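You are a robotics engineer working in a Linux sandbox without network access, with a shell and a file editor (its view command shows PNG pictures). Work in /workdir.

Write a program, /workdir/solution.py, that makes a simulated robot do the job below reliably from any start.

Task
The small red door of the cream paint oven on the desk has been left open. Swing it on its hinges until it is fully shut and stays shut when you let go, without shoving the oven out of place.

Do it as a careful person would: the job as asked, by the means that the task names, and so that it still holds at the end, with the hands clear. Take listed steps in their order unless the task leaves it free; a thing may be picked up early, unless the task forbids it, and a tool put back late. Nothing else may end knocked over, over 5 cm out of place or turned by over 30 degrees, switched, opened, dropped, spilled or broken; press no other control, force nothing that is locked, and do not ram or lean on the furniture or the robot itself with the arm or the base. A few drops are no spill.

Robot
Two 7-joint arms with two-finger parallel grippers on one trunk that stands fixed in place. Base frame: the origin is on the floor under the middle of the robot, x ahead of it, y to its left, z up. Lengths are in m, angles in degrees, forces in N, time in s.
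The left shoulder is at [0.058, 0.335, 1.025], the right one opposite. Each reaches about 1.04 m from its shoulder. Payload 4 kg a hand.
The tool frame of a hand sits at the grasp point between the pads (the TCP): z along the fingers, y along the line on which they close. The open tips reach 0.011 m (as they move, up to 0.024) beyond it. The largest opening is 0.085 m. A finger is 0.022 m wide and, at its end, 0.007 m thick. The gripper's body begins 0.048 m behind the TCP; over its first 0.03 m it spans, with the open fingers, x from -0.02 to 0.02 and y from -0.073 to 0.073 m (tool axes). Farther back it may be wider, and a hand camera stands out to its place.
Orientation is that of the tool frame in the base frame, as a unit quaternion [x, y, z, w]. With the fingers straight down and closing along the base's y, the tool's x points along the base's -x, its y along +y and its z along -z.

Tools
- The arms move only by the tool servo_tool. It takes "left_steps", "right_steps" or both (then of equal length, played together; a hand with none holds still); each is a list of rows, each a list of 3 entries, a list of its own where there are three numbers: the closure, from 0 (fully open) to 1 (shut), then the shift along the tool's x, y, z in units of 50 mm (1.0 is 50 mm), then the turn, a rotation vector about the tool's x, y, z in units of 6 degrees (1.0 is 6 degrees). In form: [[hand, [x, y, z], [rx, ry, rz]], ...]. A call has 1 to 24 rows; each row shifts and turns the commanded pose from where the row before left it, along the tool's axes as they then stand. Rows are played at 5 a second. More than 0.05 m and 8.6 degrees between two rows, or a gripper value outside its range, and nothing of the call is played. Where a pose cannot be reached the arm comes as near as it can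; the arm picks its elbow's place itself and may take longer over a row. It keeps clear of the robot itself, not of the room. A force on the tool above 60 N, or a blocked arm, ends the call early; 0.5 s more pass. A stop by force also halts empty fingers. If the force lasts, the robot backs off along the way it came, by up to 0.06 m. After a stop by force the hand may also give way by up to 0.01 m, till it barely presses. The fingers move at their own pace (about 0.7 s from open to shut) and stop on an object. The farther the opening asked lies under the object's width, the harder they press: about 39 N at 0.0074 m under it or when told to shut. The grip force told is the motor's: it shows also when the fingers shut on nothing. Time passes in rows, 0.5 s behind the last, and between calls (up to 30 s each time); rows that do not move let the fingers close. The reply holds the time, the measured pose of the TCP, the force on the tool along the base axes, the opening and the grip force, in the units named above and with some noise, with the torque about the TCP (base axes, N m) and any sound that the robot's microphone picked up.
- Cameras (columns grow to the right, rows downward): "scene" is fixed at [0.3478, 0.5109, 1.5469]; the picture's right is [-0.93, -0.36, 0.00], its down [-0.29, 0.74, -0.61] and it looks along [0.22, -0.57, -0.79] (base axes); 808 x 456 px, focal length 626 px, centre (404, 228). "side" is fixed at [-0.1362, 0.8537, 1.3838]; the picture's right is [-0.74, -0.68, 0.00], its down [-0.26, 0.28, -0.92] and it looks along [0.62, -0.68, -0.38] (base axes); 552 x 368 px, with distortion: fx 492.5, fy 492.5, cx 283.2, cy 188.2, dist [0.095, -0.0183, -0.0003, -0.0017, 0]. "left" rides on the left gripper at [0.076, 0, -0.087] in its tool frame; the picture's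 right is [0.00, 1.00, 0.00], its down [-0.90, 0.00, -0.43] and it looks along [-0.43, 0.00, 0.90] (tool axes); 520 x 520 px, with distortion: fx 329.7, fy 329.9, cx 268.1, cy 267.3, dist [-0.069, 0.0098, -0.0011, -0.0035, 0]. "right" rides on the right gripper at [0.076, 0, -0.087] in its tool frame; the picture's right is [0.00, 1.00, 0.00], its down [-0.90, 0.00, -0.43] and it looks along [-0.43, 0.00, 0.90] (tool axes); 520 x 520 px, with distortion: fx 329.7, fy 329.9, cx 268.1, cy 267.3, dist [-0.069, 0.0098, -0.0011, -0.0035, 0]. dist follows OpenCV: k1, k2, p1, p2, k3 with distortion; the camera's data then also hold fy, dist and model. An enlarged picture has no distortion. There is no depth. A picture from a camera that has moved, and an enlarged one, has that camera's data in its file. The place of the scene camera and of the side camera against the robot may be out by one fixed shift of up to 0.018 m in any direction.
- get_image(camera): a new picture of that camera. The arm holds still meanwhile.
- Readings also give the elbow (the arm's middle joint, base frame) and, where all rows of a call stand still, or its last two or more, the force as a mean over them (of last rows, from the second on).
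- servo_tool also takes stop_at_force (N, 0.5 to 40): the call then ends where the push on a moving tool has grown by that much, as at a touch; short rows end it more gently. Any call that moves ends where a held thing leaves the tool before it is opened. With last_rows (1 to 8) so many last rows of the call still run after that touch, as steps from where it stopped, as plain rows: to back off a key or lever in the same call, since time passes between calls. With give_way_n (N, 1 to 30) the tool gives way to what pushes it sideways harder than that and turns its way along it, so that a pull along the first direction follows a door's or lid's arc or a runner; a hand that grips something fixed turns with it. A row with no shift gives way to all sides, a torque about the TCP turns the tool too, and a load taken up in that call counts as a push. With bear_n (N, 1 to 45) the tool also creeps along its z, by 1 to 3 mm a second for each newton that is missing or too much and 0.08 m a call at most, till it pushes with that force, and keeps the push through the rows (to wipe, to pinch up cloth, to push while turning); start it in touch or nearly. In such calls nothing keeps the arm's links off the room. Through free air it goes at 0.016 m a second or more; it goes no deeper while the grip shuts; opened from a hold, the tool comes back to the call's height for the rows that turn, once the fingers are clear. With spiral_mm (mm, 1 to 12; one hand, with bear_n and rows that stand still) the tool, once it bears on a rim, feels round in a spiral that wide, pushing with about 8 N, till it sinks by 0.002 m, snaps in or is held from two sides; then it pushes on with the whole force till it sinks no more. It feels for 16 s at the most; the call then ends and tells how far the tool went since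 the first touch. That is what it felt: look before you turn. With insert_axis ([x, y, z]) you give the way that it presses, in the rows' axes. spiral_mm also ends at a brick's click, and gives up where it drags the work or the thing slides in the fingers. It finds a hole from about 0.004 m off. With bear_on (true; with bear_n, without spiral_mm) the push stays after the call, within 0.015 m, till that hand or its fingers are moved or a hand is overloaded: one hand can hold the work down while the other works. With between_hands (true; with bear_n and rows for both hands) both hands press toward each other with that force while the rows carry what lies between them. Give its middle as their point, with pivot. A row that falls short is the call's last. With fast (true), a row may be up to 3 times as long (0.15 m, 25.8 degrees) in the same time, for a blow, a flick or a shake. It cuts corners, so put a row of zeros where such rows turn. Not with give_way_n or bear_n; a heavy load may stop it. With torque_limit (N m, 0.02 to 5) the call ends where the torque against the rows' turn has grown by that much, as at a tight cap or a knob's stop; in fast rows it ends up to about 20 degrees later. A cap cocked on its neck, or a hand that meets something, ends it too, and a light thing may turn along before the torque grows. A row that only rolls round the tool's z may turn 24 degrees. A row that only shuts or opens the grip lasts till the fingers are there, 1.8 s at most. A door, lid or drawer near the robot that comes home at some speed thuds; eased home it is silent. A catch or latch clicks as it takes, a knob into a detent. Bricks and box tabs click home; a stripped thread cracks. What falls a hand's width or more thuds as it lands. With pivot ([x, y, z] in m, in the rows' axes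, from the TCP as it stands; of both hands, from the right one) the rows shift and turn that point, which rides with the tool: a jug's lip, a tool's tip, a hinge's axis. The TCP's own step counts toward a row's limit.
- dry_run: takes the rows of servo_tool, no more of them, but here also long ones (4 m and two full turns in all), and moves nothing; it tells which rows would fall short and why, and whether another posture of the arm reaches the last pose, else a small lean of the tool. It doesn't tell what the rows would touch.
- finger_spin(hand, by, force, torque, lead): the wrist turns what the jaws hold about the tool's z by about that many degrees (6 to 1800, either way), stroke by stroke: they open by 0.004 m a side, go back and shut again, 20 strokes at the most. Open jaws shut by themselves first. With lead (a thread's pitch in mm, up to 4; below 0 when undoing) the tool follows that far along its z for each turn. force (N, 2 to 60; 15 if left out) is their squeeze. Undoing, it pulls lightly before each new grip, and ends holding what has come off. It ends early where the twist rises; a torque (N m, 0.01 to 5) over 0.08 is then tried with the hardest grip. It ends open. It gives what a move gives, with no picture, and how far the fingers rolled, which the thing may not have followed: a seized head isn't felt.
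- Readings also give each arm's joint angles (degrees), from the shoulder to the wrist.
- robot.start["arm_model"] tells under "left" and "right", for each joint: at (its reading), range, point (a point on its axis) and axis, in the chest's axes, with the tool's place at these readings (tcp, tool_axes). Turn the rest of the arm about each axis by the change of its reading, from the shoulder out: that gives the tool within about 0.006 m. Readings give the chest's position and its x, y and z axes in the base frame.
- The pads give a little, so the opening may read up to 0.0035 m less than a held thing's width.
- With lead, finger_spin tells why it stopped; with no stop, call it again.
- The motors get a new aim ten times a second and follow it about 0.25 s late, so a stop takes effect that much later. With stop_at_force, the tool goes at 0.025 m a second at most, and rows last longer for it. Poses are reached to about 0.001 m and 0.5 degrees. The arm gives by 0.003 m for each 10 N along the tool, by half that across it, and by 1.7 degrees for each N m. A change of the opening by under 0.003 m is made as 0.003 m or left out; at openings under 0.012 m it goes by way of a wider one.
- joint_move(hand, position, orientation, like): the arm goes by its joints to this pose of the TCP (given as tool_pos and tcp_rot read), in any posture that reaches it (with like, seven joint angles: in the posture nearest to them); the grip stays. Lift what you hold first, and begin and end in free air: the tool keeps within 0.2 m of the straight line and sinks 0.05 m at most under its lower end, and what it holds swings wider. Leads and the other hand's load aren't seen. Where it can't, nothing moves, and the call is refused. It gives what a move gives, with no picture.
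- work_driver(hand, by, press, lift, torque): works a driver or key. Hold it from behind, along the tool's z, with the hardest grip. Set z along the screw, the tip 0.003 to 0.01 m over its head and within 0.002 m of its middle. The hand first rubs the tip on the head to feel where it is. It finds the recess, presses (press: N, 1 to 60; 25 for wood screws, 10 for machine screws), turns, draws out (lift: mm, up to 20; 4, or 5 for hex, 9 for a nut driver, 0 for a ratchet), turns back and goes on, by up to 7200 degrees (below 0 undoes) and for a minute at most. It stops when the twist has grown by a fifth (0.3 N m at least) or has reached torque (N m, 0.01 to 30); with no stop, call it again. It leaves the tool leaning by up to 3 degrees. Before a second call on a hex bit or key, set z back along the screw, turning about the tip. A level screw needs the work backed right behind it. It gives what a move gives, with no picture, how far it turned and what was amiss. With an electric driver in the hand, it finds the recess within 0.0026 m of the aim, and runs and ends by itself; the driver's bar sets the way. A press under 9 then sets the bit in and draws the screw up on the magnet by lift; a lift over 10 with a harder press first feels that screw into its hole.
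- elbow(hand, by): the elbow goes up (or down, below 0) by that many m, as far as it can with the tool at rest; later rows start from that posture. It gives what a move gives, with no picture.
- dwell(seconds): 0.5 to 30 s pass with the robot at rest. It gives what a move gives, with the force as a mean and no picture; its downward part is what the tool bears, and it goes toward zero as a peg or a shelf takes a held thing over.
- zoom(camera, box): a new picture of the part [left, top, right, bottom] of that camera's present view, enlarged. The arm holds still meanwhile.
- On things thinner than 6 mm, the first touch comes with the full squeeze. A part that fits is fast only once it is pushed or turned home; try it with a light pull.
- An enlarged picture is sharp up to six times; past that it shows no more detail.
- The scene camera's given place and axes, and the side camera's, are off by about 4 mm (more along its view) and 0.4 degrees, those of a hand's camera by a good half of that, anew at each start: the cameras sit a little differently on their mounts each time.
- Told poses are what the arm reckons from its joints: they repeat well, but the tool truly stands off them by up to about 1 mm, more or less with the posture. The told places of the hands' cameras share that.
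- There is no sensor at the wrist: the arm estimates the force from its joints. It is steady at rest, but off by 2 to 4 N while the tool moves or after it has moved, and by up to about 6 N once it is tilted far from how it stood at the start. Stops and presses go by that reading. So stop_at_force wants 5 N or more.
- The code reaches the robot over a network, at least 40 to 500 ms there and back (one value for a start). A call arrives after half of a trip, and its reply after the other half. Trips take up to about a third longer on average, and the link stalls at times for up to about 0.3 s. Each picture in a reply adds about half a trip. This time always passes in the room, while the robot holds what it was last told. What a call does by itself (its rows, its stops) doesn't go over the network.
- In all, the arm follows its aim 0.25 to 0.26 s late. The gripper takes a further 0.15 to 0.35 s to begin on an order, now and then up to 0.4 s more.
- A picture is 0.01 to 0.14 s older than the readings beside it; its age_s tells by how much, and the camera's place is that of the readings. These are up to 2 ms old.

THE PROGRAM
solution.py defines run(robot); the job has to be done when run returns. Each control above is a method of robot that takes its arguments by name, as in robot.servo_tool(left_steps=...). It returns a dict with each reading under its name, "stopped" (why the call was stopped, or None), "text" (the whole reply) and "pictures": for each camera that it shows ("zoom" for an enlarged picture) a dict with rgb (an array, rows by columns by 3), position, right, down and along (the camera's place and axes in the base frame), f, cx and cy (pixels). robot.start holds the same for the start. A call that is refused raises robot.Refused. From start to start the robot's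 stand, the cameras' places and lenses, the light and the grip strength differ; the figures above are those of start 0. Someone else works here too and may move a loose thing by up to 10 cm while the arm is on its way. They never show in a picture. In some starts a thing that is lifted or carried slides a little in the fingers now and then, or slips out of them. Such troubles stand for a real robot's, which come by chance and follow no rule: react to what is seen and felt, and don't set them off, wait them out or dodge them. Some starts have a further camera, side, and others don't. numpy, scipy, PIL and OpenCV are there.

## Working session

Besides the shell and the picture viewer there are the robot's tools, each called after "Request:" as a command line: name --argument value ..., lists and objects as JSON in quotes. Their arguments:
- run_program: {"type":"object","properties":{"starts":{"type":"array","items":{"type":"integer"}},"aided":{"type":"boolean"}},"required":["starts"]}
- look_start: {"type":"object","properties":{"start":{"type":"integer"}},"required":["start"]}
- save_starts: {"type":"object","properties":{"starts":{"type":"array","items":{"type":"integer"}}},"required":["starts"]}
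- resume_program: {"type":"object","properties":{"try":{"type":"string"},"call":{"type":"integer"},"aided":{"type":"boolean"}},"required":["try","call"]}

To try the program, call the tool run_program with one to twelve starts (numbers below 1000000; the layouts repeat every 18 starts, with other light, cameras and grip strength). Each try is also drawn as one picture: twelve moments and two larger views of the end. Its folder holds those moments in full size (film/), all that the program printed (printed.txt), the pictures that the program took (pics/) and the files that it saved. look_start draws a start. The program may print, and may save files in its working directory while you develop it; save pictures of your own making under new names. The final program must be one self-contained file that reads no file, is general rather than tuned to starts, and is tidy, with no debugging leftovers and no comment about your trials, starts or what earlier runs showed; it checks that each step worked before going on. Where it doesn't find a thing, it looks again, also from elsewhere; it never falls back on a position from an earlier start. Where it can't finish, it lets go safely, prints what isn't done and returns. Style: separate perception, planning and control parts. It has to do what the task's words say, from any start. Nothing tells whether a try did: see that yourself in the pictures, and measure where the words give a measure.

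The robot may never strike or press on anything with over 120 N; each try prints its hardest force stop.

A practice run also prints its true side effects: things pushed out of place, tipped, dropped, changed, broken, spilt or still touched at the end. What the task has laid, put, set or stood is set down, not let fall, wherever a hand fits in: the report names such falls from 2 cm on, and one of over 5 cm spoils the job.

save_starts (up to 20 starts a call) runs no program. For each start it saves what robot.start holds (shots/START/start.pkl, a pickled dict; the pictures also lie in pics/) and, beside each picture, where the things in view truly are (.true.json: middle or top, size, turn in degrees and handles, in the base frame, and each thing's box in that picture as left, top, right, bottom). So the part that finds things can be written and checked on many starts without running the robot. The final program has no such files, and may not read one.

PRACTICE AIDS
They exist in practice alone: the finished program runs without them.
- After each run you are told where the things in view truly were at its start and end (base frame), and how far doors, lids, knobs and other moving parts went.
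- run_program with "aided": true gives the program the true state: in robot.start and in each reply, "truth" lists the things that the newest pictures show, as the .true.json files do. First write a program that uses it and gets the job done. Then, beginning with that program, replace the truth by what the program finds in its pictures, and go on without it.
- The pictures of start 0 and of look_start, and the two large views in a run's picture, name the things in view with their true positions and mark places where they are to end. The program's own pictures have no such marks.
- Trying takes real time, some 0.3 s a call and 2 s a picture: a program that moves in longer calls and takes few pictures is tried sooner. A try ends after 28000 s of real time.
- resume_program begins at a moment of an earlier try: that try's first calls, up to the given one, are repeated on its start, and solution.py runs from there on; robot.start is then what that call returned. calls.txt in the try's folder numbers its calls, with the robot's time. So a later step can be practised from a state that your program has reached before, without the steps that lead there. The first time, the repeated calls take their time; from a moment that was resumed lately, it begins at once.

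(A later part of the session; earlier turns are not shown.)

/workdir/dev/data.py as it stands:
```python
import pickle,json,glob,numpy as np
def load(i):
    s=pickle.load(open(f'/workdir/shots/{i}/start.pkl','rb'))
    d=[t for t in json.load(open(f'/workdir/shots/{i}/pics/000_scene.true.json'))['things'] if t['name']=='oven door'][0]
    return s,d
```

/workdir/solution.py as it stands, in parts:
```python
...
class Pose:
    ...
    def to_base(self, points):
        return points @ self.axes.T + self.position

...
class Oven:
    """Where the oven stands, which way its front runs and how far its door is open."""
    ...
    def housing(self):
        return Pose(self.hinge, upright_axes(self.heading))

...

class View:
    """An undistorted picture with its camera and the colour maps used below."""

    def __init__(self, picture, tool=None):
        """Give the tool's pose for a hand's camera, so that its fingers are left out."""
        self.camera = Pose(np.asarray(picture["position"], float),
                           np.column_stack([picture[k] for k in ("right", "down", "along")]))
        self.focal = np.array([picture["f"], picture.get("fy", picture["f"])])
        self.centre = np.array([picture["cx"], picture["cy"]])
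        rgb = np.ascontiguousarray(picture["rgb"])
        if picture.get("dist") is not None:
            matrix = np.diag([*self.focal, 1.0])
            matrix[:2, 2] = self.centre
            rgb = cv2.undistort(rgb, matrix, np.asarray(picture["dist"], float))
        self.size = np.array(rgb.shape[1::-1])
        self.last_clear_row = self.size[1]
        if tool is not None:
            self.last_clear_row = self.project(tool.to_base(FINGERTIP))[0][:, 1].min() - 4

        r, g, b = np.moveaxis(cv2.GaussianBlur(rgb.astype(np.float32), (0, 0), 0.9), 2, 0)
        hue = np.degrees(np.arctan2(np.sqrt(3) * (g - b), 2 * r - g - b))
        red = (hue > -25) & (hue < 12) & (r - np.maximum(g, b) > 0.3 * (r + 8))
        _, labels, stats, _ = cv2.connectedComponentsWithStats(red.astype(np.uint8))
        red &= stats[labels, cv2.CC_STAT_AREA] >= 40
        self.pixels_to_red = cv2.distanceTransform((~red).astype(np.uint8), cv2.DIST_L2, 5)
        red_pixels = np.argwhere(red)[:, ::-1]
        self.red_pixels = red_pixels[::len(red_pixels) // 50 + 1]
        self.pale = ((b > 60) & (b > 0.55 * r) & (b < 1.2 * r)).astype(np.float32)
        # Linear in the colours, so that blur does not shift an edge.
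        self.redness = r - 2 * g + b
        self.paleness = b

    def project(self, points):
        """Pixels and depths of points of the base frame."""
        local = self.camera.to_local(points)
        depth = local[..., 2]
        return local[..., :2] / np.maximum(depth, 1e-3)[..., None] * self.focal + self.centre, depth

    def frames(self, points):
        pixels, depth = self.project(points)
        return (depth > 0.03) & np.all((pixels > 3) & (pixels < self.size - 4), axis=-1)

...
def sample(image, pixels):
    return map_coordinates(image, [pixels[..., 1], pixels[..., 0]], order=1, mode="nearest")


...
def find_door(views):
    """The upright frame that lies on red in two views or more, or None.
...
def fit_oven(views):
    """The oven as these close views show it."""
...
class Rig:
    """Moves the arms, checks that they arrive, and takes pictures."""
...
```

View /workdir/dev/end010.png

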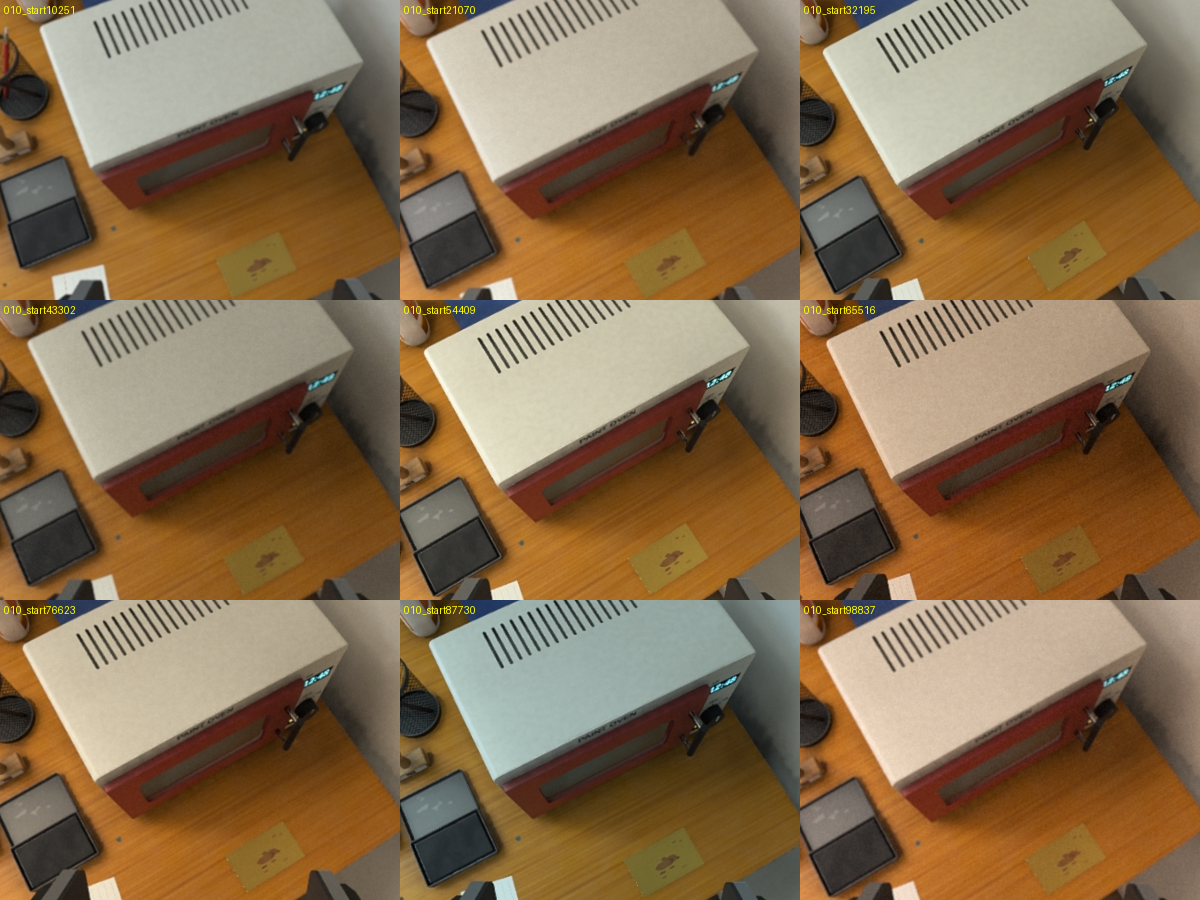

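```bash
cd /workdir && cat > dev/t_cast.py <<'EOF'
import sys,glob,json; sys.path[:0]=['dev','.']
import numpy as np, solution as S, cv2
from PIL import Image
from data import load
rows=[]
def col(p,pts):
    v=S.View(p); ok=v.frames(pts)
    if ok.sum()<10: return None
    rgb=p['rgb']
    if p.get('dist') is not None:
        K=np.diag([*v.focal,1.]);K[:2,2]=v.centre; rgb=cv2.undistort(np.ascontiguousarray(rgb),K,np.array(p['dist'],float))
    px=v.project(pts[ok])[0]; c=np.array([S.sample(rgb[...,k].astype(float),px) for k in range(3)]).T
    c=c[c.sum(1)>=np.percentile(c.sum(1),50)]
    return np.median(c,0)
g=np.mgrid[0.03:0.29:10j,0.03:0.1:5j,0.08:0.08:1j].reshape(3,-1).T
for i in range(58):
    s,d=load(i); o=S.Oven(np.r_[d['pivot'][:2],0.824],-45,80)
    for cam,p in s['pictures'].items():
        if cam in('scene','side'):
            c=col(p,o.housing.to_base(g))
            if c is not None: rows.append((c[2]/c[0],c[2],f'{i}{cam}'))
for d in sorted(glob.glob('runs/00[79]_*')+glob.glob('runs/010_*')):
    f=sorted(glob.glob(d+'/pics/*_left.png'))[-1]
    c=np.median(np.array(Image.open(f).convert('RGB'))[125:145,200:260].reshape(-1,3),0); rows.append((c[2]/c[0],c[2],d[5:]))
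rows.sort(); r=np.array([x[0] for x in rows])
print(len(r),'b/r mean %.2f sd %.2f'%(r.mean(),r.std()))
print([(round(a,2),int(b),n) for a,b,n in rows[:6]]); print([(round(a,2),int(b),n) for a,b,n in rows[-6:]]); print('darkest',sorted(int(x[1]) for x in rows)[:8])
EOF
python3 dev/t_cast.py
```

```text
140 b/r mean 0.87 sd 0.05
[(np.float64(0.74), 142, '010_start65516'), (np.float64(0.75), 135, '34side'), (np.float64(0.76), 139, '7side'), (np.float64(0.78), 174, '007_start3'), (np.float64(0.79), 139, '38scene'), (np.float64(0.79), 156, '18scene')]
[(np.float64(0.95), 173, '009_start2035'), (np.float64(0.95), 173, '33side'), (np.float64(0.96), 175, '010_start10251'), (np.float64(0.98), 55, '52scene'), (np.float64(1.05), 197, '26side'), (np.float64(1.09), 174, '010_start87730')]
darkest [55, 115, 120, 129, 130, 131, 133, 133]
```

```bash
cd /workdir && sed -i 's/((b > 60) & (b > 0.55 \* r) & (b < 1.2 \* r))/((b > 50) \& (b > 0.5 * r) \& (b < 1.55 * r))/' solution.py && grep -n "self.pale =" solution.py && cat > dev/t_stress.py <<'EOF'
import sys,glob,json,os; sys.path[:0]=['dev','.']
os.environ['OMP_NUM_THREADS']='1'
import numpy as np, solution as S
from PIL import Image
from multiprocessing import Pool
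from data import load
CASTS=[(1,1,1),(0.92,1,1.1),(0.86,1,1.14),(1.08,1,0.9),(1.14,0.97,0.86),(1.05,0.92,1.05),(0.95,1.08,0.95),(.6,.6,.6)]
def tint(rgb,c): return np.clip(rgb*np.array(c),0,255).astype(np.uint8)
def V(f,c):
    p=json.load(open(f[:-4]+'.json')); p['rgb']=tint(np.array(Image.open(f).convert('RGB')),c)
    v=S.View(p); v.last_clear_row=291; return v
def fine(d):
    fs=sorted(glob.glob(d+'/pics/*_left.png'))[1:]; st=[]
    for c in CASTS:
        for pair in (fs[:2],fs[-2:]):
            try: st.append('%.1f'%S.fit_oven([V(f,c) for f in pair]).opening)
            except S.Trouble as t: st.append('FAIL'+('d' if 'show' in str(t) else 'm'))
    return d[9:]+' '+' '.join(st)
def coarse(i):
    s,d=load(i); out=[]
    for c in CASTS:
        door=S.find_door([S.View({**p,'rgb':tint(p['rgb'],c)}) for k,p in s['pictures'].items() if k!='side'])
        out.append(-1 if door is None else int(1000*np.linalg.norm(door.position-np.array(d['centre']))))
    return out
if __name__=='__main__':
    with Pool(os.cpu_count()) as P:
        print('\n'.join(P.map(fine,sorted(glob.glob('runs/009_*')+glob.glob('runs/010_*')))))
        r=np.array(P.map(coarse,range(58)))
    print('not found',(r<0).sum(0),'over 8 cm',(r>80).sum(0),'max',r.max(0))
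EOF
nproc; timeout 560 python3 dev/t_stress.py
```

```text
123:        self.pale = ((b > 50) & (b > 0.5 * r) & (b < 1.55 * r)).astype(np.float32)
2
start1008 80.2 -0.4 80.2 -0.4 80.2 -0.4 80.2 -0.4 80.2 -0.4 80.3 -0.3 80.2 -0.4 80.2 -0.4
start2035 80.4 -0.3 80.4 -0.3 80.4 -0.3 80.4 -0.3 80.5 -0.3 80.6 -0.2 80.3 -0.4 80.4 -0.3
start3062 80.2 -0.2 80.2 -0.2 80.2 -0.3 80.2 -0.2 80.3 -0.2 80.3 0.1 80.2 -0.5 80.2 -0.2
start4089 80.4 -0.4 80.3 -0.4 80.4 -0.5 80.4 -0.4 80.4 -0.3 80.4 0.0 80.4 -0.7 80.4 -0.6
start5116 80.4 -0.3 80.4 -0.3 80.4 -0.3 80.4 -0.3 80.4 -0.2 80.3 -0.1 80.4 -0.4 80.4 -0.3
start6143 80.1 -0.1 80.1 -0.1 80.1 -0.1 80.1 -0.1 80.2 -0.0 80.2 0.0 80.1 FAILd 80.1 -0.1
start7170 80.4 -0.2 80.3 -0.2 80.3 -0.3 80.4 -0.2 80.4 -0.2 80.4 -0.1 80.3 -0.3 80.4 -0.3
start8197 80.3 -0.2 80.3 -0.2 80.3 -0.2 80.3 -0.2 80.3 -0.2 80.4 -0.1 80.2 -0.4 80.3 -0.2
start9224 80.1 -0.3 80.1 -0.3 80.1 -0.3 80.1 -0.3 80.1 -0.2 80.2 -0.1 80.0 -0.3 80.1 -0.3
start10251 81.2 -0.3 81.2 -0.3 81.3 -0.3 81.3 -0.3 81.2 -0.3 81.0 -0.2 81.3 -0.4 81.2 -0.3
start21070 80.1 -0.2 80.1 -0.2 80.1 -0.2 80.1 -0.2 80.2 -0.1 80.1 0.1 80.2 -0.3 80.1 -0.2
start32195 80.4 -0.3 80.4 -0.3 80.4 -0.3 80.4 -0.3 80.5 -0.3 80.6 -0.2 80.3 -0.3 80.5 -0.3
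start43302 80.1 -0.1 80.1 -0.1 80.1 -0.1 80.1 -0.1 80.1 -0.1 80.1 0.0 80.1 -0.2 80.1 -0.1
start54409 80.3 -0.3 80.3 -0.2 80.2 -0.3 80.3 -0.3 80.3 -0.2 80.3 -0.1 80.2 -0.4 80.3 -0.3
start65516 80.4 -0.3 80.4 -0.4 80.4 -0.4 80.4 -0.3 80.4 -0.3 80.5 -0.2 80.3 -0.5 80.4 -0.4
start76623 79.4 -0.3 79.4 -0.3 79.4 -0.3 79.4 -0.3 79.4 -0.3 79.6 -0.1 79.3 FAILd 79.4 -0.3
start87730 80.3 -0.2 80.3 -0.2 80.3 -0.3 80.3 -0.3 80.3 -0.2 80.3 -0.1 80.4 -0.4 80.3 -0.3
start98837 80.6 -0.2 80.6 -0.2 80.5 -0.2 80.6 -0.2 80.6 -0.1 FAILd -0.0 80.6 -0.3 80.6 -0.2
not found [0 0 0 0 0 1 0 0] over 8 cm [0 0 0 0 0 0 0 0] max [29 33 35 34 34 32 29 27]
```

```bash
cd /workdir && python3 - <<'EOF'
src=open('solution.py').read()
src=src.replace('''class View:
    """An undistorted''','''def without_cast(rgb):
    """The picture with its colours scaled so that its palest parts come out light grey."""
    floor = rgb.min(2)
    white = np.median(rgb[floor >= np.percentile(floor, 85)], axis=0)
    return (rgb * 160.0 / np.maximum(white, 20.0)).astype(np.float32)


class View:
    """An undistorted''')
src=src.replace("cv2.GaussianBlur(rgb.astype(np.float32), (0, 0), 0.9)","cv2.GaussianBlur(without_cast(rgb), (0, 0), 0.9)")
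open('solution.py','w').write(src)
EOF
cat > dev/t_hue.py <<'EOF'
import sys,glob,json; sys.path[:0]=['dev','.']
import numpy as np, solution as S, cv2
from PIL import Image
from data import load
# hue / saturation of door and desk in the last close picture, with and without the balance
for name,fn in (('raw',lambda x:x.astype(np.float32)),('balanced',S.without_cast)):
    D=[];W=[]
    for d in sorted(glob.glob('runs/009_*')+glob.glob('runs/010_*')):
        f=sorted(glob.glob(d+'/pics/*_left.png'))[-1]; p=json.load(open(f[:-4]+'.json')); p['rgb']=np.array(Image.open(f).convert('RGB'))
        v=S.View(p); K=np.diag([*v.focal,1.]);K[:2,2]=v.centre; rgb=cv2.GaussianBlur(fn(cv2.undistort(p['rgb'],K,np.array(p['dist'],float))),(0,0),0.9)
        r,g,b=np.moveaxis(rgb,2,0); hue=np.degrees(np.arctan2(np.sqrt(3)*(g-b),2*r-g-b)); sat=(r-np.maximum(g,b))/(r+8)
        m=cv2.erode((v.pixels_to_red==0).astype(np.uint8),np.ones((3,3)))>0
        D.append([*np.percentile(hue[m],[10,50,90]),np.median(sat[m])]); w=np.zeros_like(m); w[245:275,250:380]=1; w&=v.pixels_to_red>6
        W.append([*np.percentile(hue[w],[10,50,90]),np.median(sat[w])])
    np.set_printoptions(precision=2,suppress=True)
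    print(name,'door',np.min(D,0),np.max(D,0),'\n     desk',np.min(W,0),np.max(W,0))
EOF
python3 dev/t_hue.py; timeout 540 python3 dev/t_stress.py
```

```text
raw door [ 1.97  7.91 10.59  0.46] [ 6.21  9.3  12.46  0.59] 
     desk [27.32 28.14 29.05  0.27] [37.25 37.9  38.57  0.43]
balanced door [0.43 5.89 9.73 0.51] [ 2.26  6.93 10.31  0.53] 
     desk [30.94 31.76 32.29  0.34] [31.68 32.66 33.77  0.35]
start1008 80.3 -0.3 80.3 -0.3 80.3 -0.3 80.2 -0.3 80.2 -0.3 80.3 -0.3 80.3 -0.3 80.3 -0.3
start2035 80.5 -0.3 80.5 -0.3 80.5 -0.3 80.5 -0.3 80.5 -0.3 80.5 -0.3 80.5 -0.3 80.5 -0.3
start3062 80.3 -0.2 80.3 -0.1 80.2 -0.1 80.2 -0.2 80.3 -0.2 80.3 -0.2 80.2 -0.1 80.3 -0.2
start4089 80.3 -0.4 80.3 -0.4 80.3 -0.3 80.4 -0.4 80.3 -0.4 80.3 -0.4 80.4 -0.4 80.3 -0.4
start5116 80.3 -0.2 80.3 -0.2 80.3 -0.2 80.3 -0.2 80.3 -0.2 80.3 -0.2 80.3 -0.2 80.3 -0.2
start6143 80.1 -0.1 80.1 -0.1 80.1 -0.1 80.1 -0.1 80.1 -0.1 80.1 -0.0 80.1 -0.1 80.1 -0.1
start7170 80.3 -0.2 80.3 -0.2 80.3 -0.2 80.3 -0.2 80.3 -0.2 80.3 -0.2 80.3 -0.2 80.4 -0.2
start8197 80.3 -0.2 80.3 -0.2 80.3 -0.2 80.3 -0.2 80.3 -0.2 80.3 -0.2 80.3 -0.2 80.3 -0.2
start9224 80.1 -0.2 80.1 -0.2 80.1 -0.2 80.1 -0.2 80.1 -0.2 80.1 -0.2 80.1 -0.2 80.1 -0.2
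start10251 81.2 -0.3 81.2 -0.3 81.2 -0.3 81.2 -0.3 81.2 -0.3 81.2 -0.3 81.2 -0.3 81.2 -0.3
start21070 80.1 -0.1 80.1 -0.2 80.0 -0.1 80.1 -0.1 80.1 -0.1 80.1 -0.1 80.1 -0.2 80.1 -0.1
start32195 80.5 -0.2 80.5 -0.2 80.5 -0.2 80.5 -0.2 80.5 -0.2 80.5 -0.2 80.4 -0.2 80.5 -0.2
start43302 80.1 -0.1 80.1 -0.1 80.1 -0.1 80.1 -0.1 80.1 -0.1 80.1 -0.1 80.1 -0.1 80.1 -0.1
start54409 80.3 -0.2 80.3 -0.2 80.3 -0.2 80.3 -0.2 80.3 -0.2 80.2 -0.2 80.3 -0.2 80.3 -0.2
start65516 80.4 -0.4 80.4 -0.4 80.4 -0.3 80.4 -0.3 80.4 -0.4 80.4 -0.3 80.4 -0.4 80.4 -0.3
start76623 79.5 -0.2 79.5 -0.2 79.5 -0.2 79.5 -0.2 79.4 -0.2 79.4 -0.2 79.5 -0.2 79.5 -0.2
start87730 80.3 -0.2 80.3 -0.1 80.3 -0.2 80.3 -0.2 80.3 -0.2 80.3 -0.2 80.3 -0.2 80.3 -0.2
start98837 80.5 -0.2 80.5 -0.2 80.6 -0.2 80.6 -0.2 80.5 -0.2 80.5 -0.2 80.5 -0.2 80.5 -0.1
not found [0 0 0 0 0 0 0 0] over 8 cm [0 0 0 0 0 0 0 0] max [35 34 36 36 31 36 35 36]
```

```bash
cd /workdir && python3 dev/t_degenerate.py | tail -20; cat > dev/t_coarse2.py <<'EOF'
import sys; sys.path[:0]=['dev','.']
import numpy as np, solution as S
from data import load
class R: pass
e=[]
for i in range(58):
    s,d=load(i); r=R(); r.start=s; door=S.find_door(S.Rig(r).first_views)
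    e.append(-1 if door is None else int(1000*np.linalg.norm(door.position-np.array(d['centre']))))
print('all cameras: min',min(e),'max',max(e))
EOF
python3 dev/t_coarse2.py; awk 'length>120' solution.py; sed -n 1,135p solution.py; cp solution.py dev/solution_v3.py; python3 -c "print([n%18 for n in (120006,231013,342020,453027,564034,675041,786048,897055,908054,119061,220076,331083)])"
```

```text
== grey
Not done: the oven's door was not seen to be shut; no red door is to be seen.
24 calls 1.2s
== noise
Not done: the oven's door was not seen to be shut; no red door is to be seen.
24 calls 1.2s
== red
Not done: the oven's door was not seen to be shut; no red door is to be seen.
24 calls 1.2s
== late
Looking again: joint_move was refused (cannot).
Looking again: the close pictures do not show the door.
Looking again: the close pictures do not show the door.
Looking again: the close pictures do not show the door.
Not done: the oven's door was not seen to be shut; the oven could not be measured.
33 calls 2.6s
all cameras: min 2 max 26
"""Shut the red door of the paint oven.

The door is found by its colour, and a box model of door and housing is fitted
to pictures of a hand's camera. Closed fingertips then push the door's top rail
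round the hinge till it is felt to stop, the hand withdraws, and new pictures
tell whether the door is shut.

Lengths are in m, angles in degrees, forces in N.
"""
from dataclasses import dataclass

import cv2
import numpy as np
from scipy.ndimage import map_coordinates
from scipy.optimize import least_squares, minimize
from scipy.spatial.distance import cdist
from scipy.spatial.transform import Rotation

UP = np.array([0.0, 0.0, 1.0])
HANDS = ("left", "right")

# The oven's parts as boxes (low corner, high corner). The origin is on the hinge,
# half way up the door; x runs from it along the part, y into the oven, z up.
DOOR = np.array([[0.001, -0.005, -0.062], [0.251, 0.005, 0.062]])
HOUSING = np.array([[-0.002, 0.007, -0.079], [0.317, 0.190, 0.080]])
MOUTH = np.array([[0.008, 0.007, -0.057], [0.247, 0.007, 0.057]])
WIDEST_OPENING = 120.0

# The hand, in the tool frame.
CAMERA_PLACE = np.array([0.076, 0.0, -0.087])
CAMERA_TILT = 25.5
FINGERTIP = np.array([[x, y, 0.024] for x in (-0.011, 0.011) for y in (-0.007, 0.007)])
OPEN, CLOSED = 0.0, 1.0


class Trouble(Exception):
    """A step did not work out; the message says how."""


@dataclass(frozen=True)
class Pose:
    """A place and axes (the columns of a matrix) in the base frame."""
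    position: np.ndarray
    axes: np.ndarray

    def to_base(self, points):
        return points @ self.axes.T + self.position

    def to_local(self, points):
        return (points - self.position) @ self.axes

    def shifted(self, by):
        return Pose(self.position + by, self.axes)

    def turn_to(self, other):
        """The rotation vector, about this pose's axes, that leads to the other."""
        return Rotation.from_matrix(self.axes.T @ other.axes).as_rotvec(degrees=True)


def upright_axes(heading):
    return Rotation.from_euler("z", heading, degrees=True).as_matrix()


def bearing(vector):
    return np.degrees(np.arctan2(vector[1], vector[0]))


def wrapped(angle):
    return (angle + 180.0) % 360.0 - 180.0


@dataclass(frozen=True)
class Oven:
    """Where the oven stands, which way its front runs and how far its door is open."""
    hinge: np.ndarray
    heading: float
    opening: float

    @property
    def housing(self):
        return Pose(self.hinge, upright_axes(self.heading))

    @property
    def door(self):
        return self.door_at(self.opening)

    def door_at(self, opening):
        return Pose(self.hinge, upright_axes(self.heading - opening))

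    def door_middle(self, opening):
        return self.door_at(opening).to_base(DOOR.mean(0))


# ---------------------------------------------------------------- perception

def without_cast(rgb):
    """The picture with its colours scaled so that its palest parts come out light grey."""
    floor = rgb.min(2)
    white = np.median(rgb[floor >= np.percentile(floor, 85)], axis=0)
    return (rgb * 160.0 / np.maximum(white, 20.0)).astype(np.float32)


class View:
    """An undistorted picture with its camera and the colour maps used below."""

    def __init__(self, picture, tool=None):
        """Give the tool's pose for a hand's camera, so that its fingers are left out."""
        self.camera = Pose(np.asarray(picture["position"], float),
                           np.column_stack([picture[k] for k in ("right", "down", "along")]))
        self.focal = np.array([picture["f"], picture.get("fy", picture["f"])])
        self.centre = np.array([picture["cx"], picture["cy"]])
        rgb = np.ascontiguousarray(picture["rgb"])
        if picture.get("dist") is not None:
            matrix = np.diag([*self.focal, 1.0])
            matrix[:2, 2] = self.centre
            rgb = cv2.undistort(rgb, matrix, np.asarray(picture["dist"], float))
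        self.size = np.array(rgb.shape[1::-1])
        self.last_clear_row = self.size[1]
        if tool is not None:
            self.last_clear_row = self.project(tool.to_base(FINGERTIP))[0][:, 1].min() - 4

        r, g, b = np.moveaxis(cv2.GaussianBlur(without_cast(rgb), (0, 0), 0.9), 2, 0)
        hue = np.degrees(np.arctan2(np.sqrt(3) * (g - b), 2 * r - g - b))
        red = (hue > -25) & (hue < 12) & (r - np.maximum(g, b) > 0.3 * (r + 8))
        _, labels, stats, _ = cv2.connectedComponentsWithStats(red.astype(np.uint8))
        red &= stats[labels, cv2.CC_STAT_AREA] >= 40
        self.pixels_to_red = cv2.distanceTransform((~red).astype(np.uint8), cv2.DIST_L2, 5)
        red_pixels = np.argwhere(red)[:, ::-1]
        self.red_pixels = red_pixels[::len(red_pixels) // 50 + 1]
        self.pale = ((b > 50) & (b > 0.5 * r) & (b < 1.55 * r)).astype(np.float32)
        # Linear in the colours, so that blur does not shift an edge.
        self.redness = r - 2 * g + b
        self.paleness = b

    def project(self, points):
[0, 1, 2, 3, 4, 5, 6, 7, 8, 9, 8, 9]
```

Request:
run_program --starts '[120006,231013,342020,453027,564034,675041,786048,897055,908054,119061,220076,331083]'

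```text
start 120006: the program ran to its end; ended at 74 s after 19 calls; force stops 0; side effects: none; picture: runs/011_start120006/film.png
truly, at the start (base frame, m): oven door middle [0.579, 0.206, 0.824], turned to 80.0 degrees (shut 0.0, open 110.0); ink pad middle [0.608, 0.431, 0.748], turned -45.0 degrees; repair card middle [0.495, 0.311, 0.74], turned 35.0 degrees; sixth left small parts cabinet drawer middle [0.417, -0.352, 1.088], slid to 0.0 (shut 0.0, open 0.125); seventh left small parts cabinet drawer middle [0.417, -0.352, 1.051], slid to 0.0 (shut 0.0, open 0.125); fifth left small parts cabinet drawer middle [0.417, -0.352, 1.124], slid to 0.0 (shut 0.0, open 0.125); bottom left small parts cabinet drawer middle [0.417, -0.352, 1.015], slid to 0.0 (shut 0.0, open 0.125); fourth left small parts cabinet drawer middle [0.417, -0.352, 1.161], slid to 0.0 (shut 0.0, open 0.125); test key of the track tester middle [0.55, 0.529, 0.762], slid to -0.0 (shut 0.0, open 0.002); third left small parts cabinet drawer middle [0.417, -0.352, 1.197], slid to 0.0 (shut 0.0, open 0.125); rubber stamp middle [0.679, 0.523, 0.779], turned -45.0 degrees; pin vice middle [0.75, 0.55, 0.803], turned -45.0 degrees; track tester middle [0.52, 0.59, 0.756], turned -45.0 degrees; paint oven middle [0.836, 0.27, 0.822], turned -45.0 degrees; brass sheet middle [0.651, 0.113, 0.741], turned -45.0 degrees; fibreglass brush middle [0.777, 0.553, 0.803], turned -45.0 degrees
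truly, at the end (base frame, m): oven door middle [0.747, 0.22, 0.824], turned to 0.0 degrees (shut 0.0, open 110.0); sixth left small parts cabinet drawer middle [0.417, -0.352, 1.088], slid to 0.0 (shut 0.0, open 0.125); seventh left small parts cabinet drawer middle [0.417, -0.352, 1.051], slid to 0.0 (shut 0.0, open 0.125); fifth left small parts cabinet drawer middle [0.417, -0.352, 1.124], slid to 0.0 (shut 0.0, open 0.125); bottom left small parts cabinet drawer middle [0.417, -0.352, 1.015], slid to 0.0 (shut 0.0, open 0.125); fourth left small parts cabinet drawer middle [0.417, -0.352, 1.161], slid to 0.0 (shut 0.0, open 0.125); third left small parts cabinet drawer middle [0.417, -0.352, 1.197], slid to 0.0 (shut 0.0, open 0.125); seventh second small parts cabinet drawer middle [0.348, -0.421, 1.051], slid to 0.0 (shut 0.0, open 0.125); bottom second small parts cabinet drawer middle [0.348, -0.421, 1.015], slid to 0.0 (shut 0.0, open 0.125); brass sheet middle [0.651, 0.113, 0.741], turned -45.0 degrees; repair card middle [0.495, 0.311, 0.74], turned 35.0 degrees; paint oven middle [0.836, 0.27, 0.822], turned -45.0 degrees; oven dial middle [0.855, 0.108, 0.802], turned to 0.0 degrees (shut 0.0, open 120.0); ink pad middle [0.608, 0.431, 0.748], turned -45.0 degrees
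truly, parts that move: oven door turns from 0 (shut) to 110 (open) degrees: 80 at the start, -0 to 80 on the way, 0 at the end; sixth left small parts cabinet drawer slides from 0 (shut) to 125 (open) mm: 0 at the start, 0 to 0 on the way, 0 at the end; seventh left small parts cabinet drawer slides from 0 (shut) to 125 (open) mm: 0 at the start, 0 to 0 on the way, 0 at the end; fifth left small parts cabinet drawer slides from 0 (shut) to 125 (open) mm: 0 at the start, 0 to 0 on the way, 0 at the end; bottom left small parts cabinet drawer slides from 0 (shut) to 125 (open) mm: 0 at the start, 0 to 0 on the way, 0 at the end; fourth left small parts cabinet drawer slides from 0 (shut) to 125 (open) mm: 0 at the start, 0 to 0 on the way, 0 at the end; test key of the track tester slides from 0 (shut) to 2 (open) mm: -0 at the start, -0 to -0 on the way, -0 at the end; third left small parts cabinet drawer slides from 0 (shut) to 125 (open) mm: 0 at the start, 0 to 0 on the way, 0 at the end
The door is shut (measured opening -0.3 degrees) and the hand is clear.

start 231013: the program ran to its end; ended at 71 s after 18 calls; force stops 0; side effects: none; picture: runs/011_start231013/film.png
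truly, at the start (base frame, m): oven door middle [0.65, 0.277, 0.824], turned to 80.0 degrees (shut 0.0, open 110.0); bottom left small parts cabinet drawer middle [0.488, -0.282, 1.015], slid to 0.0 (shut 0.0, open 0.125); seventh left small parts cabinet drawer middle [0.488, -0.282, 1.051], slid to 0.0 (shut 0.0, open 0.125); sixth left small parts cabinet drawer middle [0.488, -0.282, 1.088], slid to 0.0 (shut 0.0, open 0.125); fifth left small parts cabinet drawer middle [0.488, -0.282, 1.124], slid to 0.0 (shut 0.0, open 0.125); fourth left small parts cabinet drawer middle [0.488, -0.282, 1.161], slid to 0.0 (shut 0.0, open 0.125); third left small parts cabinet drawer middle [0.488, -0.282, 1.197], slid to 0.0 (shut 0.0, open 0.125); bottom second small parts cabinet drawer middle [0.419, -0.35, 1.015], slid to 0.0 (shut 0.0, open 0.125); seventh second small parts cabinet drawer middle [0.419, -0.35, 1.051], slid to 0.0 (shut 0.0, open 0.125); sixth second small parts cabinet drawer middle [0.419, -0.35, 1.088], slid to 0.0 (shut 0.0, open 0.125); fifth second small parts cabinet drawer middle [0.419, -0.35, 1.124], slid to 0.0 (shut 0.0, open 0.125); second left small parts cabinet drawer middle [0.488, -0.282, 1.234], slid to 0.0 (shut 0.0, open 0.125); fourth second small parts cabinet drawer middle [0.419, -0.35, 1.161], slid to 0.0 (shut 0.0, open 0.125); repair card middle [0.566, 0.382, 0.74], turned 35.0 degrees; ink pad middle [0.678, 0.502, 0.748], turned -45.0 degrees; test key of the track tester middle [0.621, 0.6, 0.762], slid to -0.0 (shut 0.0, open 0.002)
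truly, at the end (base frame, m): oven door middle [0.817, 0.291, 0.824], turned to 0.0 degrees (shut 0.0, open 110.0); bottom left small parts cabinet drawer middle [0.488, -0.282, 1.015], slid to 0.0 (shut 0.0, open 0.125); seventh left small parts cabinet drawer middle [0.488, -0.282, 1.051], slid to 0.0 (shut 0.0, open 0.125); sixth left small parts cabinet drawer middle [0.488, -0.282, 1.088], slid to 0.0 (shut 0.0, open 0.125); fifth left small parts cabinet drawer middle [0.488, -0.282, 1.124], slid to 0.0 (shut 0.0, open 0.125); fourth left small parts cabinet drawer middle [0.488, -0.282, 1.161], slid to 0.0 (shut 0.0, open 0.125); third left small parts cabinet drawer middle [0.488, -0.282, 1.197], slid to 0.0 (shut 0.0, open 0.125); bottom second small parts cabinet drawer middle [0.419, -0.35, 1.015], slid to 0.0 (shut 0.0, open 0.125); seventh second small parts cabinet drawer middle [0.419, -0.35, 1.051], slid to 0.0 (shut 0.0, open 0.125); sixth second small parts cabinet drawer middle [0.419, -0.35, 1.088], slid to 0.0 (shut 0.0, open 0.125); fifth second small parts cabinet drawer middle [0.419, -0.35, 1.124], slid to 0.0 (shut 0.0, open 0.125); second left small parts cabinet drawer middle [0.488, -0.282, 1.234], slid to 0.0 (shut 0.0, open 0.125); fourth second small parts cabinet drawer middle [0.419, -0.35, 1.161], slid to 0.0 (shut 0.0, open 0.125); brass sheet middle [0.721, 0.184, 0.741], turned -45.0 degrees; repair card middle [0.566, 0.382, 0.74], turned 35.0 degrees; paint oven middle [0.907, 0.342, 0.822], turned -45.0 degrees
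truly, parts that move: oven door turns from 0 (shut) to 110 (open) degrees: 80 at the start, -0 to 80 on the way, 0 at the end; bottom left small parts cabinet drawer slides from 0 (shut) to 125 (open) mm: 0 at the start, 0 to 0 on the way, 0 at the end; seventh left small parts cabinet drawer slides from 0 (shut) to 125 (open) mm: 0 at the start, 0 to 0 on the way, 0 at the end; sixth left small parts cabinet drawer slides from 0 (shut) to 125 (open) mm: 0 at the start, 0 to 0 on the way, 0 at the end; fifth left small parts cabinet drawer slides from 0 (shut) to 125 (open) mm: 0 at the start, 0 to 0 on the way, 0 at the end; fourth left small parts cabinet drawer slides from 0 (shut) to 125 (open) mm: 0 at the start, 0 to 0 on the way, 0 at the end; third left small parts cabinet drawer slides from 0 (shut) to 125 (open) mm: 0 at the start, 0 to 0 on the way, 0 at the end; bottom second small parts cabinet drawer slides from 0 (shut) to 125 (open) mm: 0 at the start, 0 to 0 on the way, 0 at the end
The door is shut (measured opening -0.1 degrees) and the hand is clear.

start 342020: the program ran to its end; ended at 69 s after 18 calls; force stops 0; side effects: none; picture: runs/011_start342020/film.png
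truly, at the start (base frame, m): oven door middle [0.65, 0.206, 0.824], turned to 80.0 degrees (shut 0.0, open 110.0); seventh left small parts cabinet drawer middle [0.488, -0.352, 1.051], slid to 0.0 (shut 0.0, open 0.125); bottom left small parts cabinet drawer middle [0.488, -0.352, 1.015], slid to 0.0 (shut 0.0, open 0.125); sixth left small parts cabinet drawer middle [0.488, -0.352, 1.088], slid to 0.0 (shut 0.0, open 0.125); fifth left small parts cabinet drawer middle [0.488, -0.352, 1.124], slid to 0.0 (shut 0.0, open 0.125); fourth left small parts cabinet drawer middle [0.488, -0.352, 1.161], slid to 0.0 (shut 0.0, open 0.125); repair card middle [0.566, 0.311, 0.74], turned 35.0 degrees; seventh second small parts cabinet drawer middle [0.419, -0.421, 1.051], slid to 0.0 (shut 0.0, open 0.125); bottom second small parts cabinet drawer middle [0.419, -0.421, 1.015], slid to 0.0 (shut 0.0, open 0.125); ink pad middle [0.679, 0.431, 0.748], turned -45.0 degrees; test key of the track tester middle [0.621, 0.529, 0.762], slid to -0.0 (shut 0.0, open 0.002); brass sheet middle [0.721, 0.113, 0.741], turned -45.0 degrees
truly, at the end (base frame, m): oven door middle [0.817, 0.22, 0.824], turned to 0.0 degrees (shut 0.0, open 110.0); seventh left small parts cabinet drawer middle [0.488, -0.352, 1.051], slid to 0.0 (shut 0.0, open 0.125); bottom left small parts cabinet drawer middle [0.488, -0.352, 1.015], slid to 0.0 (shut 0.0, open 0.125); sixth left small parts cabinet drawer middle [0.488, -0.352, 1.088], slid to 0.0 (shut 0.0, open 0.125); fifth left small parts cabinet drawer middle [0.488, -0.352, 1.124], slid to 0.0 (shut 0.0, open 0.125); fourth left small parts cabinet drawer middle [0.488, -0.352, 1.161], slid to 0.0 (shut 0.0, open 0.125); seventh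 second small parts cabinet drawer middle [0.419, -0.421, 1.051], slid to 0.0 (shut 0.0, open 0.125); bottom second small parts cabinet drawer middle [0.419, -0.421, 1.015], slid to 0.0 (shut 0.0, open 0.125); brass sheet middle [0.721, 0.113, 0.741], turned -45.0 degrees; repair card middle [0.566, 0.311, 0.74], turned 35.0 degrees; paint oven middle [0.907, 0.27, 0.822], turned -45.0 degrees; oven dial middle [0.925, 0.108, 0.802], turned to 0.0 degrees (shut 0.0, open 120.0); ink pad middle [0.679, 0.431, 0.748], turned -45.0 degrees
truly, parts that move: oven door turns from 0 (shut) to 110 (open) degrees: 80 at the start, -0 to 80 on the way, 0 at the end; seventh left small parts cabinet drawer slides from 0 (shut) to 125 (open) mm: 0 at the start, 0 to 0 on the way, 0 at the end; bottom left small parts cabinet drawer slides from 0 (shut) to 125 (open) mm: 0 at the start, 0 to 0 on the way, 0 at the end; sixth left small parts cabinet drawer slides from 0 (shut) to 125 (open) mm: 0 at the start, 0 to 0 on the way, 0 at the end; fifth left small parts cabinet drawer slides from 0 (shut) to 125 (open) mm: 0 at the start, 0 to 0 on the way, 0 at the end; fourth left small parts cabinet drawer slides from 0 (shut) to 125 (open) mm: 0 at the start, 0 to 0 on the way, 0 at the end; seventh second small parts cabinet drawer slides from 0 (shut) to 125 (open) mm: 0 at the start, 0 to 0 on the way, 0 at the end; bottom second small parts cabinet drawer slides from 0 (shut) to 125 (open) mm: 0 at the start, 0 to 0 on the way, 0 at the end
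The door is shut (measured opening -0.2 degrees) and the hand is clear.

start 453027: the program ran to its end; ended at 65 s after 18 calls; force stops 0; side effects: none; picture: runs/011_start453027/film.png
truly, at the start (base frame, m): oven door middle [0.615, 0.171, 0.824], turned to 80.0 degrees (shut 0.0, open 110.0); sixth left small parts cabinet drawer middle [0.452, -0.388, 1.088], slid to 0.0 (shut 0.0, open 0.125); seventh left small parts cabinet drawer middle [0.452, -0.388, 1.051], slid to 0.0 (shut 0.0, open 0.125); repair card middle [0.53, 0.276, 0.74], turned 35.0 degrees; bottom left small parts cabinet drawer middle [0.452, -0.388, 1.015], slid to 0.0 (shut 0.0, open 0.125); ink pad middle [0.643, 0.396, 0.748], turned -45.0 degrees; top left small parts cabinet drawer middle [0.452, -0.388, 1.27], slid to 0.0 (shut 0.0, open 0.125); brass sheet middle [0.686, 0.078, 0.741], turned -45.0 degrees; third second small parts cabinet drawer middle [0.384, -0.456, 1.197], slid to 0.0 (shut 0.0, open 0.125); second second small parts cabinet drawer middle [0.384, -0.456, 1.234], slid to 0.0 (shut 0.0, open 0.125); test key of the track tester middle [0.585, 0.494, 0.762], slid to -0.0 (shut 0.0, open 0.002); top second small parts cabinet drawer middle [0.384, -0.456, 1.27], slid to 0.0 (shut 0.0, open 0.125); rubber stamp middle [0.714, 0.488, 0.779], turned -45.0 degrees; fifth third small parts cabinet drawer middle [0.315, -0.525, 1.124], slid to 0.0 (shut 0.0, open 0.125); track tester middle [0.555, 0.555, 0.756], turned -45.0 degrees; fourth third small parts cabinet drawer middle [0.315, -0.525, 1.161], slid to 0.0 (shut 0.0, open 0.125)
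truly, at the end (base frame, m): oven door middle [0.782, 0.185, 0.824], turned to 0.0 degrees (shut 0.0, open 110.0); sixth left small parts cabinet drawer middle [0.452, -0.388, 1.088], slid to 0.0 (shut 0.0, open 0.125); seventh left small parts cabinet drawer middle [0.452, -0.388, 1.051], slid to 0.0 (shut 0.0, open 0.125); bottom left small parts cabinet drawer middle [0.452, -0.388, 1.015], slid to 0.0 (shut 0.0, open 0.125); top left small parts cabinet drawer middle [0.452, -0.388, 1.27], slid to 0.0 (shut 0.0, open 0.125); third second small parts cabinet drawer middle [0.384, -0.456, 1.197], slid to 0.0 (shut 0.0, open 0.125); second second small parts cabinet drawer middle [0.384, -0.456, 1.234], slid to 0.0 (shut 0.0, open 0.125); brass sheet middle [0.686, 0.078, 0.741], turned -45.0 degrees; top second small parts cabinet drawer middle [0.384, -0.456, 1.27], slid to 0.0 (shut 0.0, open 0.125); repair card middle [0.53, 0.276, 0.74], turned 35.0 degrees; paint oven middle [0.871, 0.235, 0.822], turned -45.0 degrees; fifth third small parts cabinet drawer middle [0.315, -0.525, 1.124], slid to 0.0 (shut 0.0, open 0.125); oven dial middle [0.89, 0.073, 0.802], turned to 0.0 degrees (shut 0.0, open 120.0); fourth third small parts cabinet drawer middle [0.315, -0.525, 1.161], slid to 0.0 (shut 0.0, open 0.125); ink pad middle [0.643, 0.396, 0.748], turned -45.0 degrees; third third small parts cabinet drawer middle [0.315, -0.525, 1.197], slid to 0.0 (shut 0.0, open 0.125)
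truly, parts that move: oven door turns from 0 (shut) to 110 (open) degrees: 80 at the start, -0 to 80 on the way, 0 at the end; sixth left small parts cabinet drawer slides from 0 (shut) to 125 (open) mm: 0 at the start, 0 to 0 on the way, 0 at the end; seventh left small parts cabinet drawer slides from 0 (shut) to 125 (open) mm: 0 at the start, 0 to 0 on the way, 0 at the end; bottom left small parts cabinet drawer slides from 0 (shut) to 125 (open) mm: 0 at the start, 0 to 0 on the way, 0 at the end; top left small parts cabinet drawer slides from 0 (shut) to 125 (open) mm: 0 at the start, 0 to 0 on the way, 0 at the end; third second small parts cabinet drawer slides from 0 (shut) to 125 (open) mm: 0 at the start, 0 to 0 on the way, 0 at the end; second second small parts cabinet drawer slides from 0 (shut) to 125 (open) mm: 0 at the start, 0 to 0 on the way, 0 at the end; test key of the track tester slides from 0 (shut) to 2 (open) mm: -0 at the start, -0 to -0 on the way, -0 at the end
The door is shut (measured opening -0.3 degrees) and the hand is clear.

start 564034: the program ran to its end; ended at 66 s after 18 calls; force stops 0; side effects: none; picture: runs/011_start564034/film.png
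truly, at the start (base frame, m): oven door middle [0.579, 0.206, 0.824], turned to 80.0 degrees (shut 0.0, open 110.0); bottom left small parts cabinet drawer middle [0.417, -0.352, 1.015], slid to 0.0 (shut 0.0, open 0.125); seventh left small parts cabinet drawer middle [0.417, -0.352, 1.051], slid to 0.0 (shut 0.0, open 0.125); sixth left small parts cabinet drawer middle [0.417, -0.352, 1.088], slid to 0.0 (shut 0.0, open 0.125); fifth left small parts cabinet drawer middle [0.417, -0.352, 1.124], slid to 0.0 (shut 0.0, open 0.125); fourth left small parts cabinet drawer middle [0.417, -0.352, 1.161], slid to 0.0 (shut 0.0, open 0.125); third left small parts cabinet drawer middle [0.417, -0.352, 1.197], slid to 0.0 (shut 0.0, open 0.125); repair card middle [0.495, 0.311, 0.74], turned 35.0 degrees; second left small parts cabinet drawer middle [0.417, -0.352, 1.234], slid to 0.0 (shut 0.0, open 0.125); bottom second small parts cabinet drawer middle [0.348, -0.421, 1.015], slid to 0.0 (shut 0.0, open 0.125); seventh second small parts cabinet drawer middle [0.348, -0.421, 1.051], slid to 0.0 (shut 0.0, open 0.125); ink pad middle [0.608, 0.431, 0.748], turned -45.0 degrees; sixth second small parts cabinet drawer middle [0.348, -0.421, 1.088], slid to 0.0 (shut 0.0, open 0.125); top left small parts cabinet drawer middle [0.417, -0.352, 1.27], slid to 0.0 (shut 0.0, open 0.125); test key of the track tester middle [0.55, 0.529, 0.762], slid to -0.0 (shut 0.0, open 0.002); brass sheet middle [0.65, 0.113, 0.741], turned -45.0 degrees
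truly, at the end (base frame, m): oven door middle [0.746, 0.22, 0.824], turned to 0.0 degrees (shut 0.0, open 110.0); bottom left small parts cabinet drawer middle [0.417, -0.352, 1.015], slid to 0.0 (shut 0.0, open 0.125); seventh left small parts cabinet drawer middle [0.417, -0.352, 1.051], slid to 0.0 (shut 0.0, open 0.125); sixth left small parts cabinet drawer middle [0.417, -0.352, 1.088], slid to 0.0 (shut 0.0, open 0.125); fifth left small parts cabinet drawer middle [0.417, -0.352, 1.124], slid to 0.0 (shut 0.0, open 0.125); bottom second small parts cabinet drawer middle [0.348, -0.421, 1.015], slid to 0.0 (shut 0.0, open 0.125); seventh second small parts cabinet drawer middle [0.348, -0.421, 1.051], slid to 0.0 (shut 0.0, open 0.125); top left small parts cabinet drawer middle [0.417, -0.352, 1.27], slid to 0.0 (shut 0.0, open 0.125); brass sheet middle [0.65, 0.113, 0.741], turned -45.0 degrees; repair card middle [0.495, 0.311, 0.74], turned 35.0 degrees; paint oven middle [0.836, 0.271, 0.822], turned -45.0 degrees; oven dial middle [0.855, 0.108, 0.802], turned to 0.0 degrees (shut 0.0, open 120.0); ink pad middle [0.608, 0.431, 0.748], turned -45.0 degrees
truly, parts that move: oven door turns from 0 (shut) to 110 (open) degrees: 80 at the start, -0 to 80 on the way, 0 at the end; bottom left small parts cabinet drawer slides from 0 (shut) to 125 (open) mm: 0 at the start, 0 to 0 on the way, 0 at the end; seventh left small parts cabinet drawer slides from 0 (shut) to 125 (open) mm: 0 at the start, 0 to 0 on the way, 0 at the end; sixth left small parts cabinet drawer slides from 0 (shut) to 125 (open) mm: 0 at the start, 0 to 0 on the way, 0 at the end; fifth left small parts cabinet drawer slides from 0 (shut) to 125 (open) mm: 0 at the start, 0 to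 0 on the way, 0 at the end; fourth left small parts cabinet drawer slides from 0 (shut) to 125 (open) mm: 0 at the start, 0 to 0 on the way, 0 at the end; third left small parts cabinet drawer slides from 0 (shut) to 125 (open) mm: 0 at the start, 0 to 0 on the way, 0 at the end; second left small parts cabinet drawer slides from 0 (shut) to 125 (open) mm: 0 at the start, 0 to 0 on the way, 0 at the end
The door is shut (measured opening -0.1 degrees) and the hand is clear.

start 675041: the program ran to its end; ended at 72 s after 18 calls; force stops 0; side effects: none; picture: runs/011_start675041/film.png
truly, at the start (base frame, m): oven door middle [0.65, 0.277, 0.824], turned to 80.0 degrees (shut 0.0, open 110.0); seventh left small parts cabinet drawer middle [0.488, -0.282, 1.051], slid to 0.0 (shut 0.0, open 0.125); bottom left small parts cabinet drawer middle [0.488, -0.282, 1.015], slid to 0.0 (shut 0.0, open 0.125); sixth left small parts cabinet drawer middle [0.488, -0.282, 1.088], slid to 0.0 (shut 0.0, open 0.125); fifth left small parts cabinet drawer middle [0.488, -0.282, 1.124], slid to 0.0 (shut 0.0, open 0.125); repair card middle [0.566, 0.382, 0.74], turned 35.0 degrees; fourth left small parts cabinet drawer middle [0.488, -0.282, 1.161], slid to 0.0 (shut 0.0, open 0.125); third left small parts cabinet drawer middle [0.488, -0.282, 1.197], slid to 0.0 (shut 0.0, open 0.125); seventh second small parts cabinet drawer middle [0.419, -0.35, 1.051], slid to 0.0 (shut 0.0, open 0.125); bottom second small parts cabinet drawer middle [0.419, -0.35, 1.015], slid to 0.0 (shut 0.0, open 0.125); sixth second small parts cabinet drawer middle [0.419, -0.35, 1.088], slid to 0.0 (shut 0.0, open 0.125); fifth second small parts cabinet drawer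 middle [0.419, -0.35, 1.124], slid to 0.0 (shut 0.0, open 0.125); second left small parts cabinet drawer middle [0.488, -0.282, 1.234], slid to 0.0 (shut 0.0, open 0.125); ink pad middle [0.679, 0.502, 0.748], turned -45.0 degrees; fourth second small parts cabinet drawer middle [0.419, -0.35, 1.161], slid to 0.0 (shut 0.0, open 0.125); test key of the track tester middle [0.621, 0.6, 0.762], slid to -0.0 (shut 0.0, open 0.002)
truly, at the end (base frame, m): oven door middle [0.817, 0.291, 0.824], turned to 0.0 degrees (shut 0.0, open 110.0); seventh left small parts cabinet drawer middle [0.488, -0.282, 1.051], slid to 0.0 (shut 0.0, open 0.125); bottom left small parts cabinet drawer middle [0.488, -0.282, 1.015], slid to 0.0 (shut 0.0, open 0.125); sixth left small parts cabinet drawer middle [0.488, -0.282, 1.088], slid to 0.0 (shut 0.0, open 0.125); fifth left small parts cabinet drawer middle [0.488, -0.282, 1.124], slid to 0.0 (shut 0.0, open 0.125); fourth left small parts cabinet drawer middle [0.488, -0.282, 1.161], slid to 0.0 (shut 0.0, open 0.125); third left small parts cabinet drawer middle [0.488, -0.282, 1.197], slid to 0.0 (shut 0.0, open 0.125); seventh second small parts cabinet drawer middle [0.419, -0.35, 1.051], slid to 0.0 (shut 0.0, open 0.125); bottom second small parts cabinet drawer middle [0.419, -0.35, 1.015], slid to 0.0 (shut 0.0, open 0.125); sixth second small parts cabinet drawer middle [0.419, -0.35, 1.088], slid to 0.0 (shut 0.0, open 0.125); fifth second small parts cabinet drawer middle [0.419, -0.35, 1.124], slid to 0.0 (shut 0.0, open 0.125); second left small parts cabinet drawer middle [0.488, -0.282, 1.234], slid to 0.0 (shut 0.0, open 0.125); fourth second small parts cabinet drawer middle [0.419, -0.35, 1.161], slid to 0.0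 (shut 0.0, open 0.125); brass sheet middle [0.721, 0.184, 0.741], turned -45.0 degrees; second second small parts cabinet drawer middle [0.419, -0.35, 1.234], slid to 0.0 (shut 0.0, open 0.125); seventh third small parts cabinet drawer middle [0.35, -0.419, 1.051], slid to 0.0 (shut 0.0, open 0.125)
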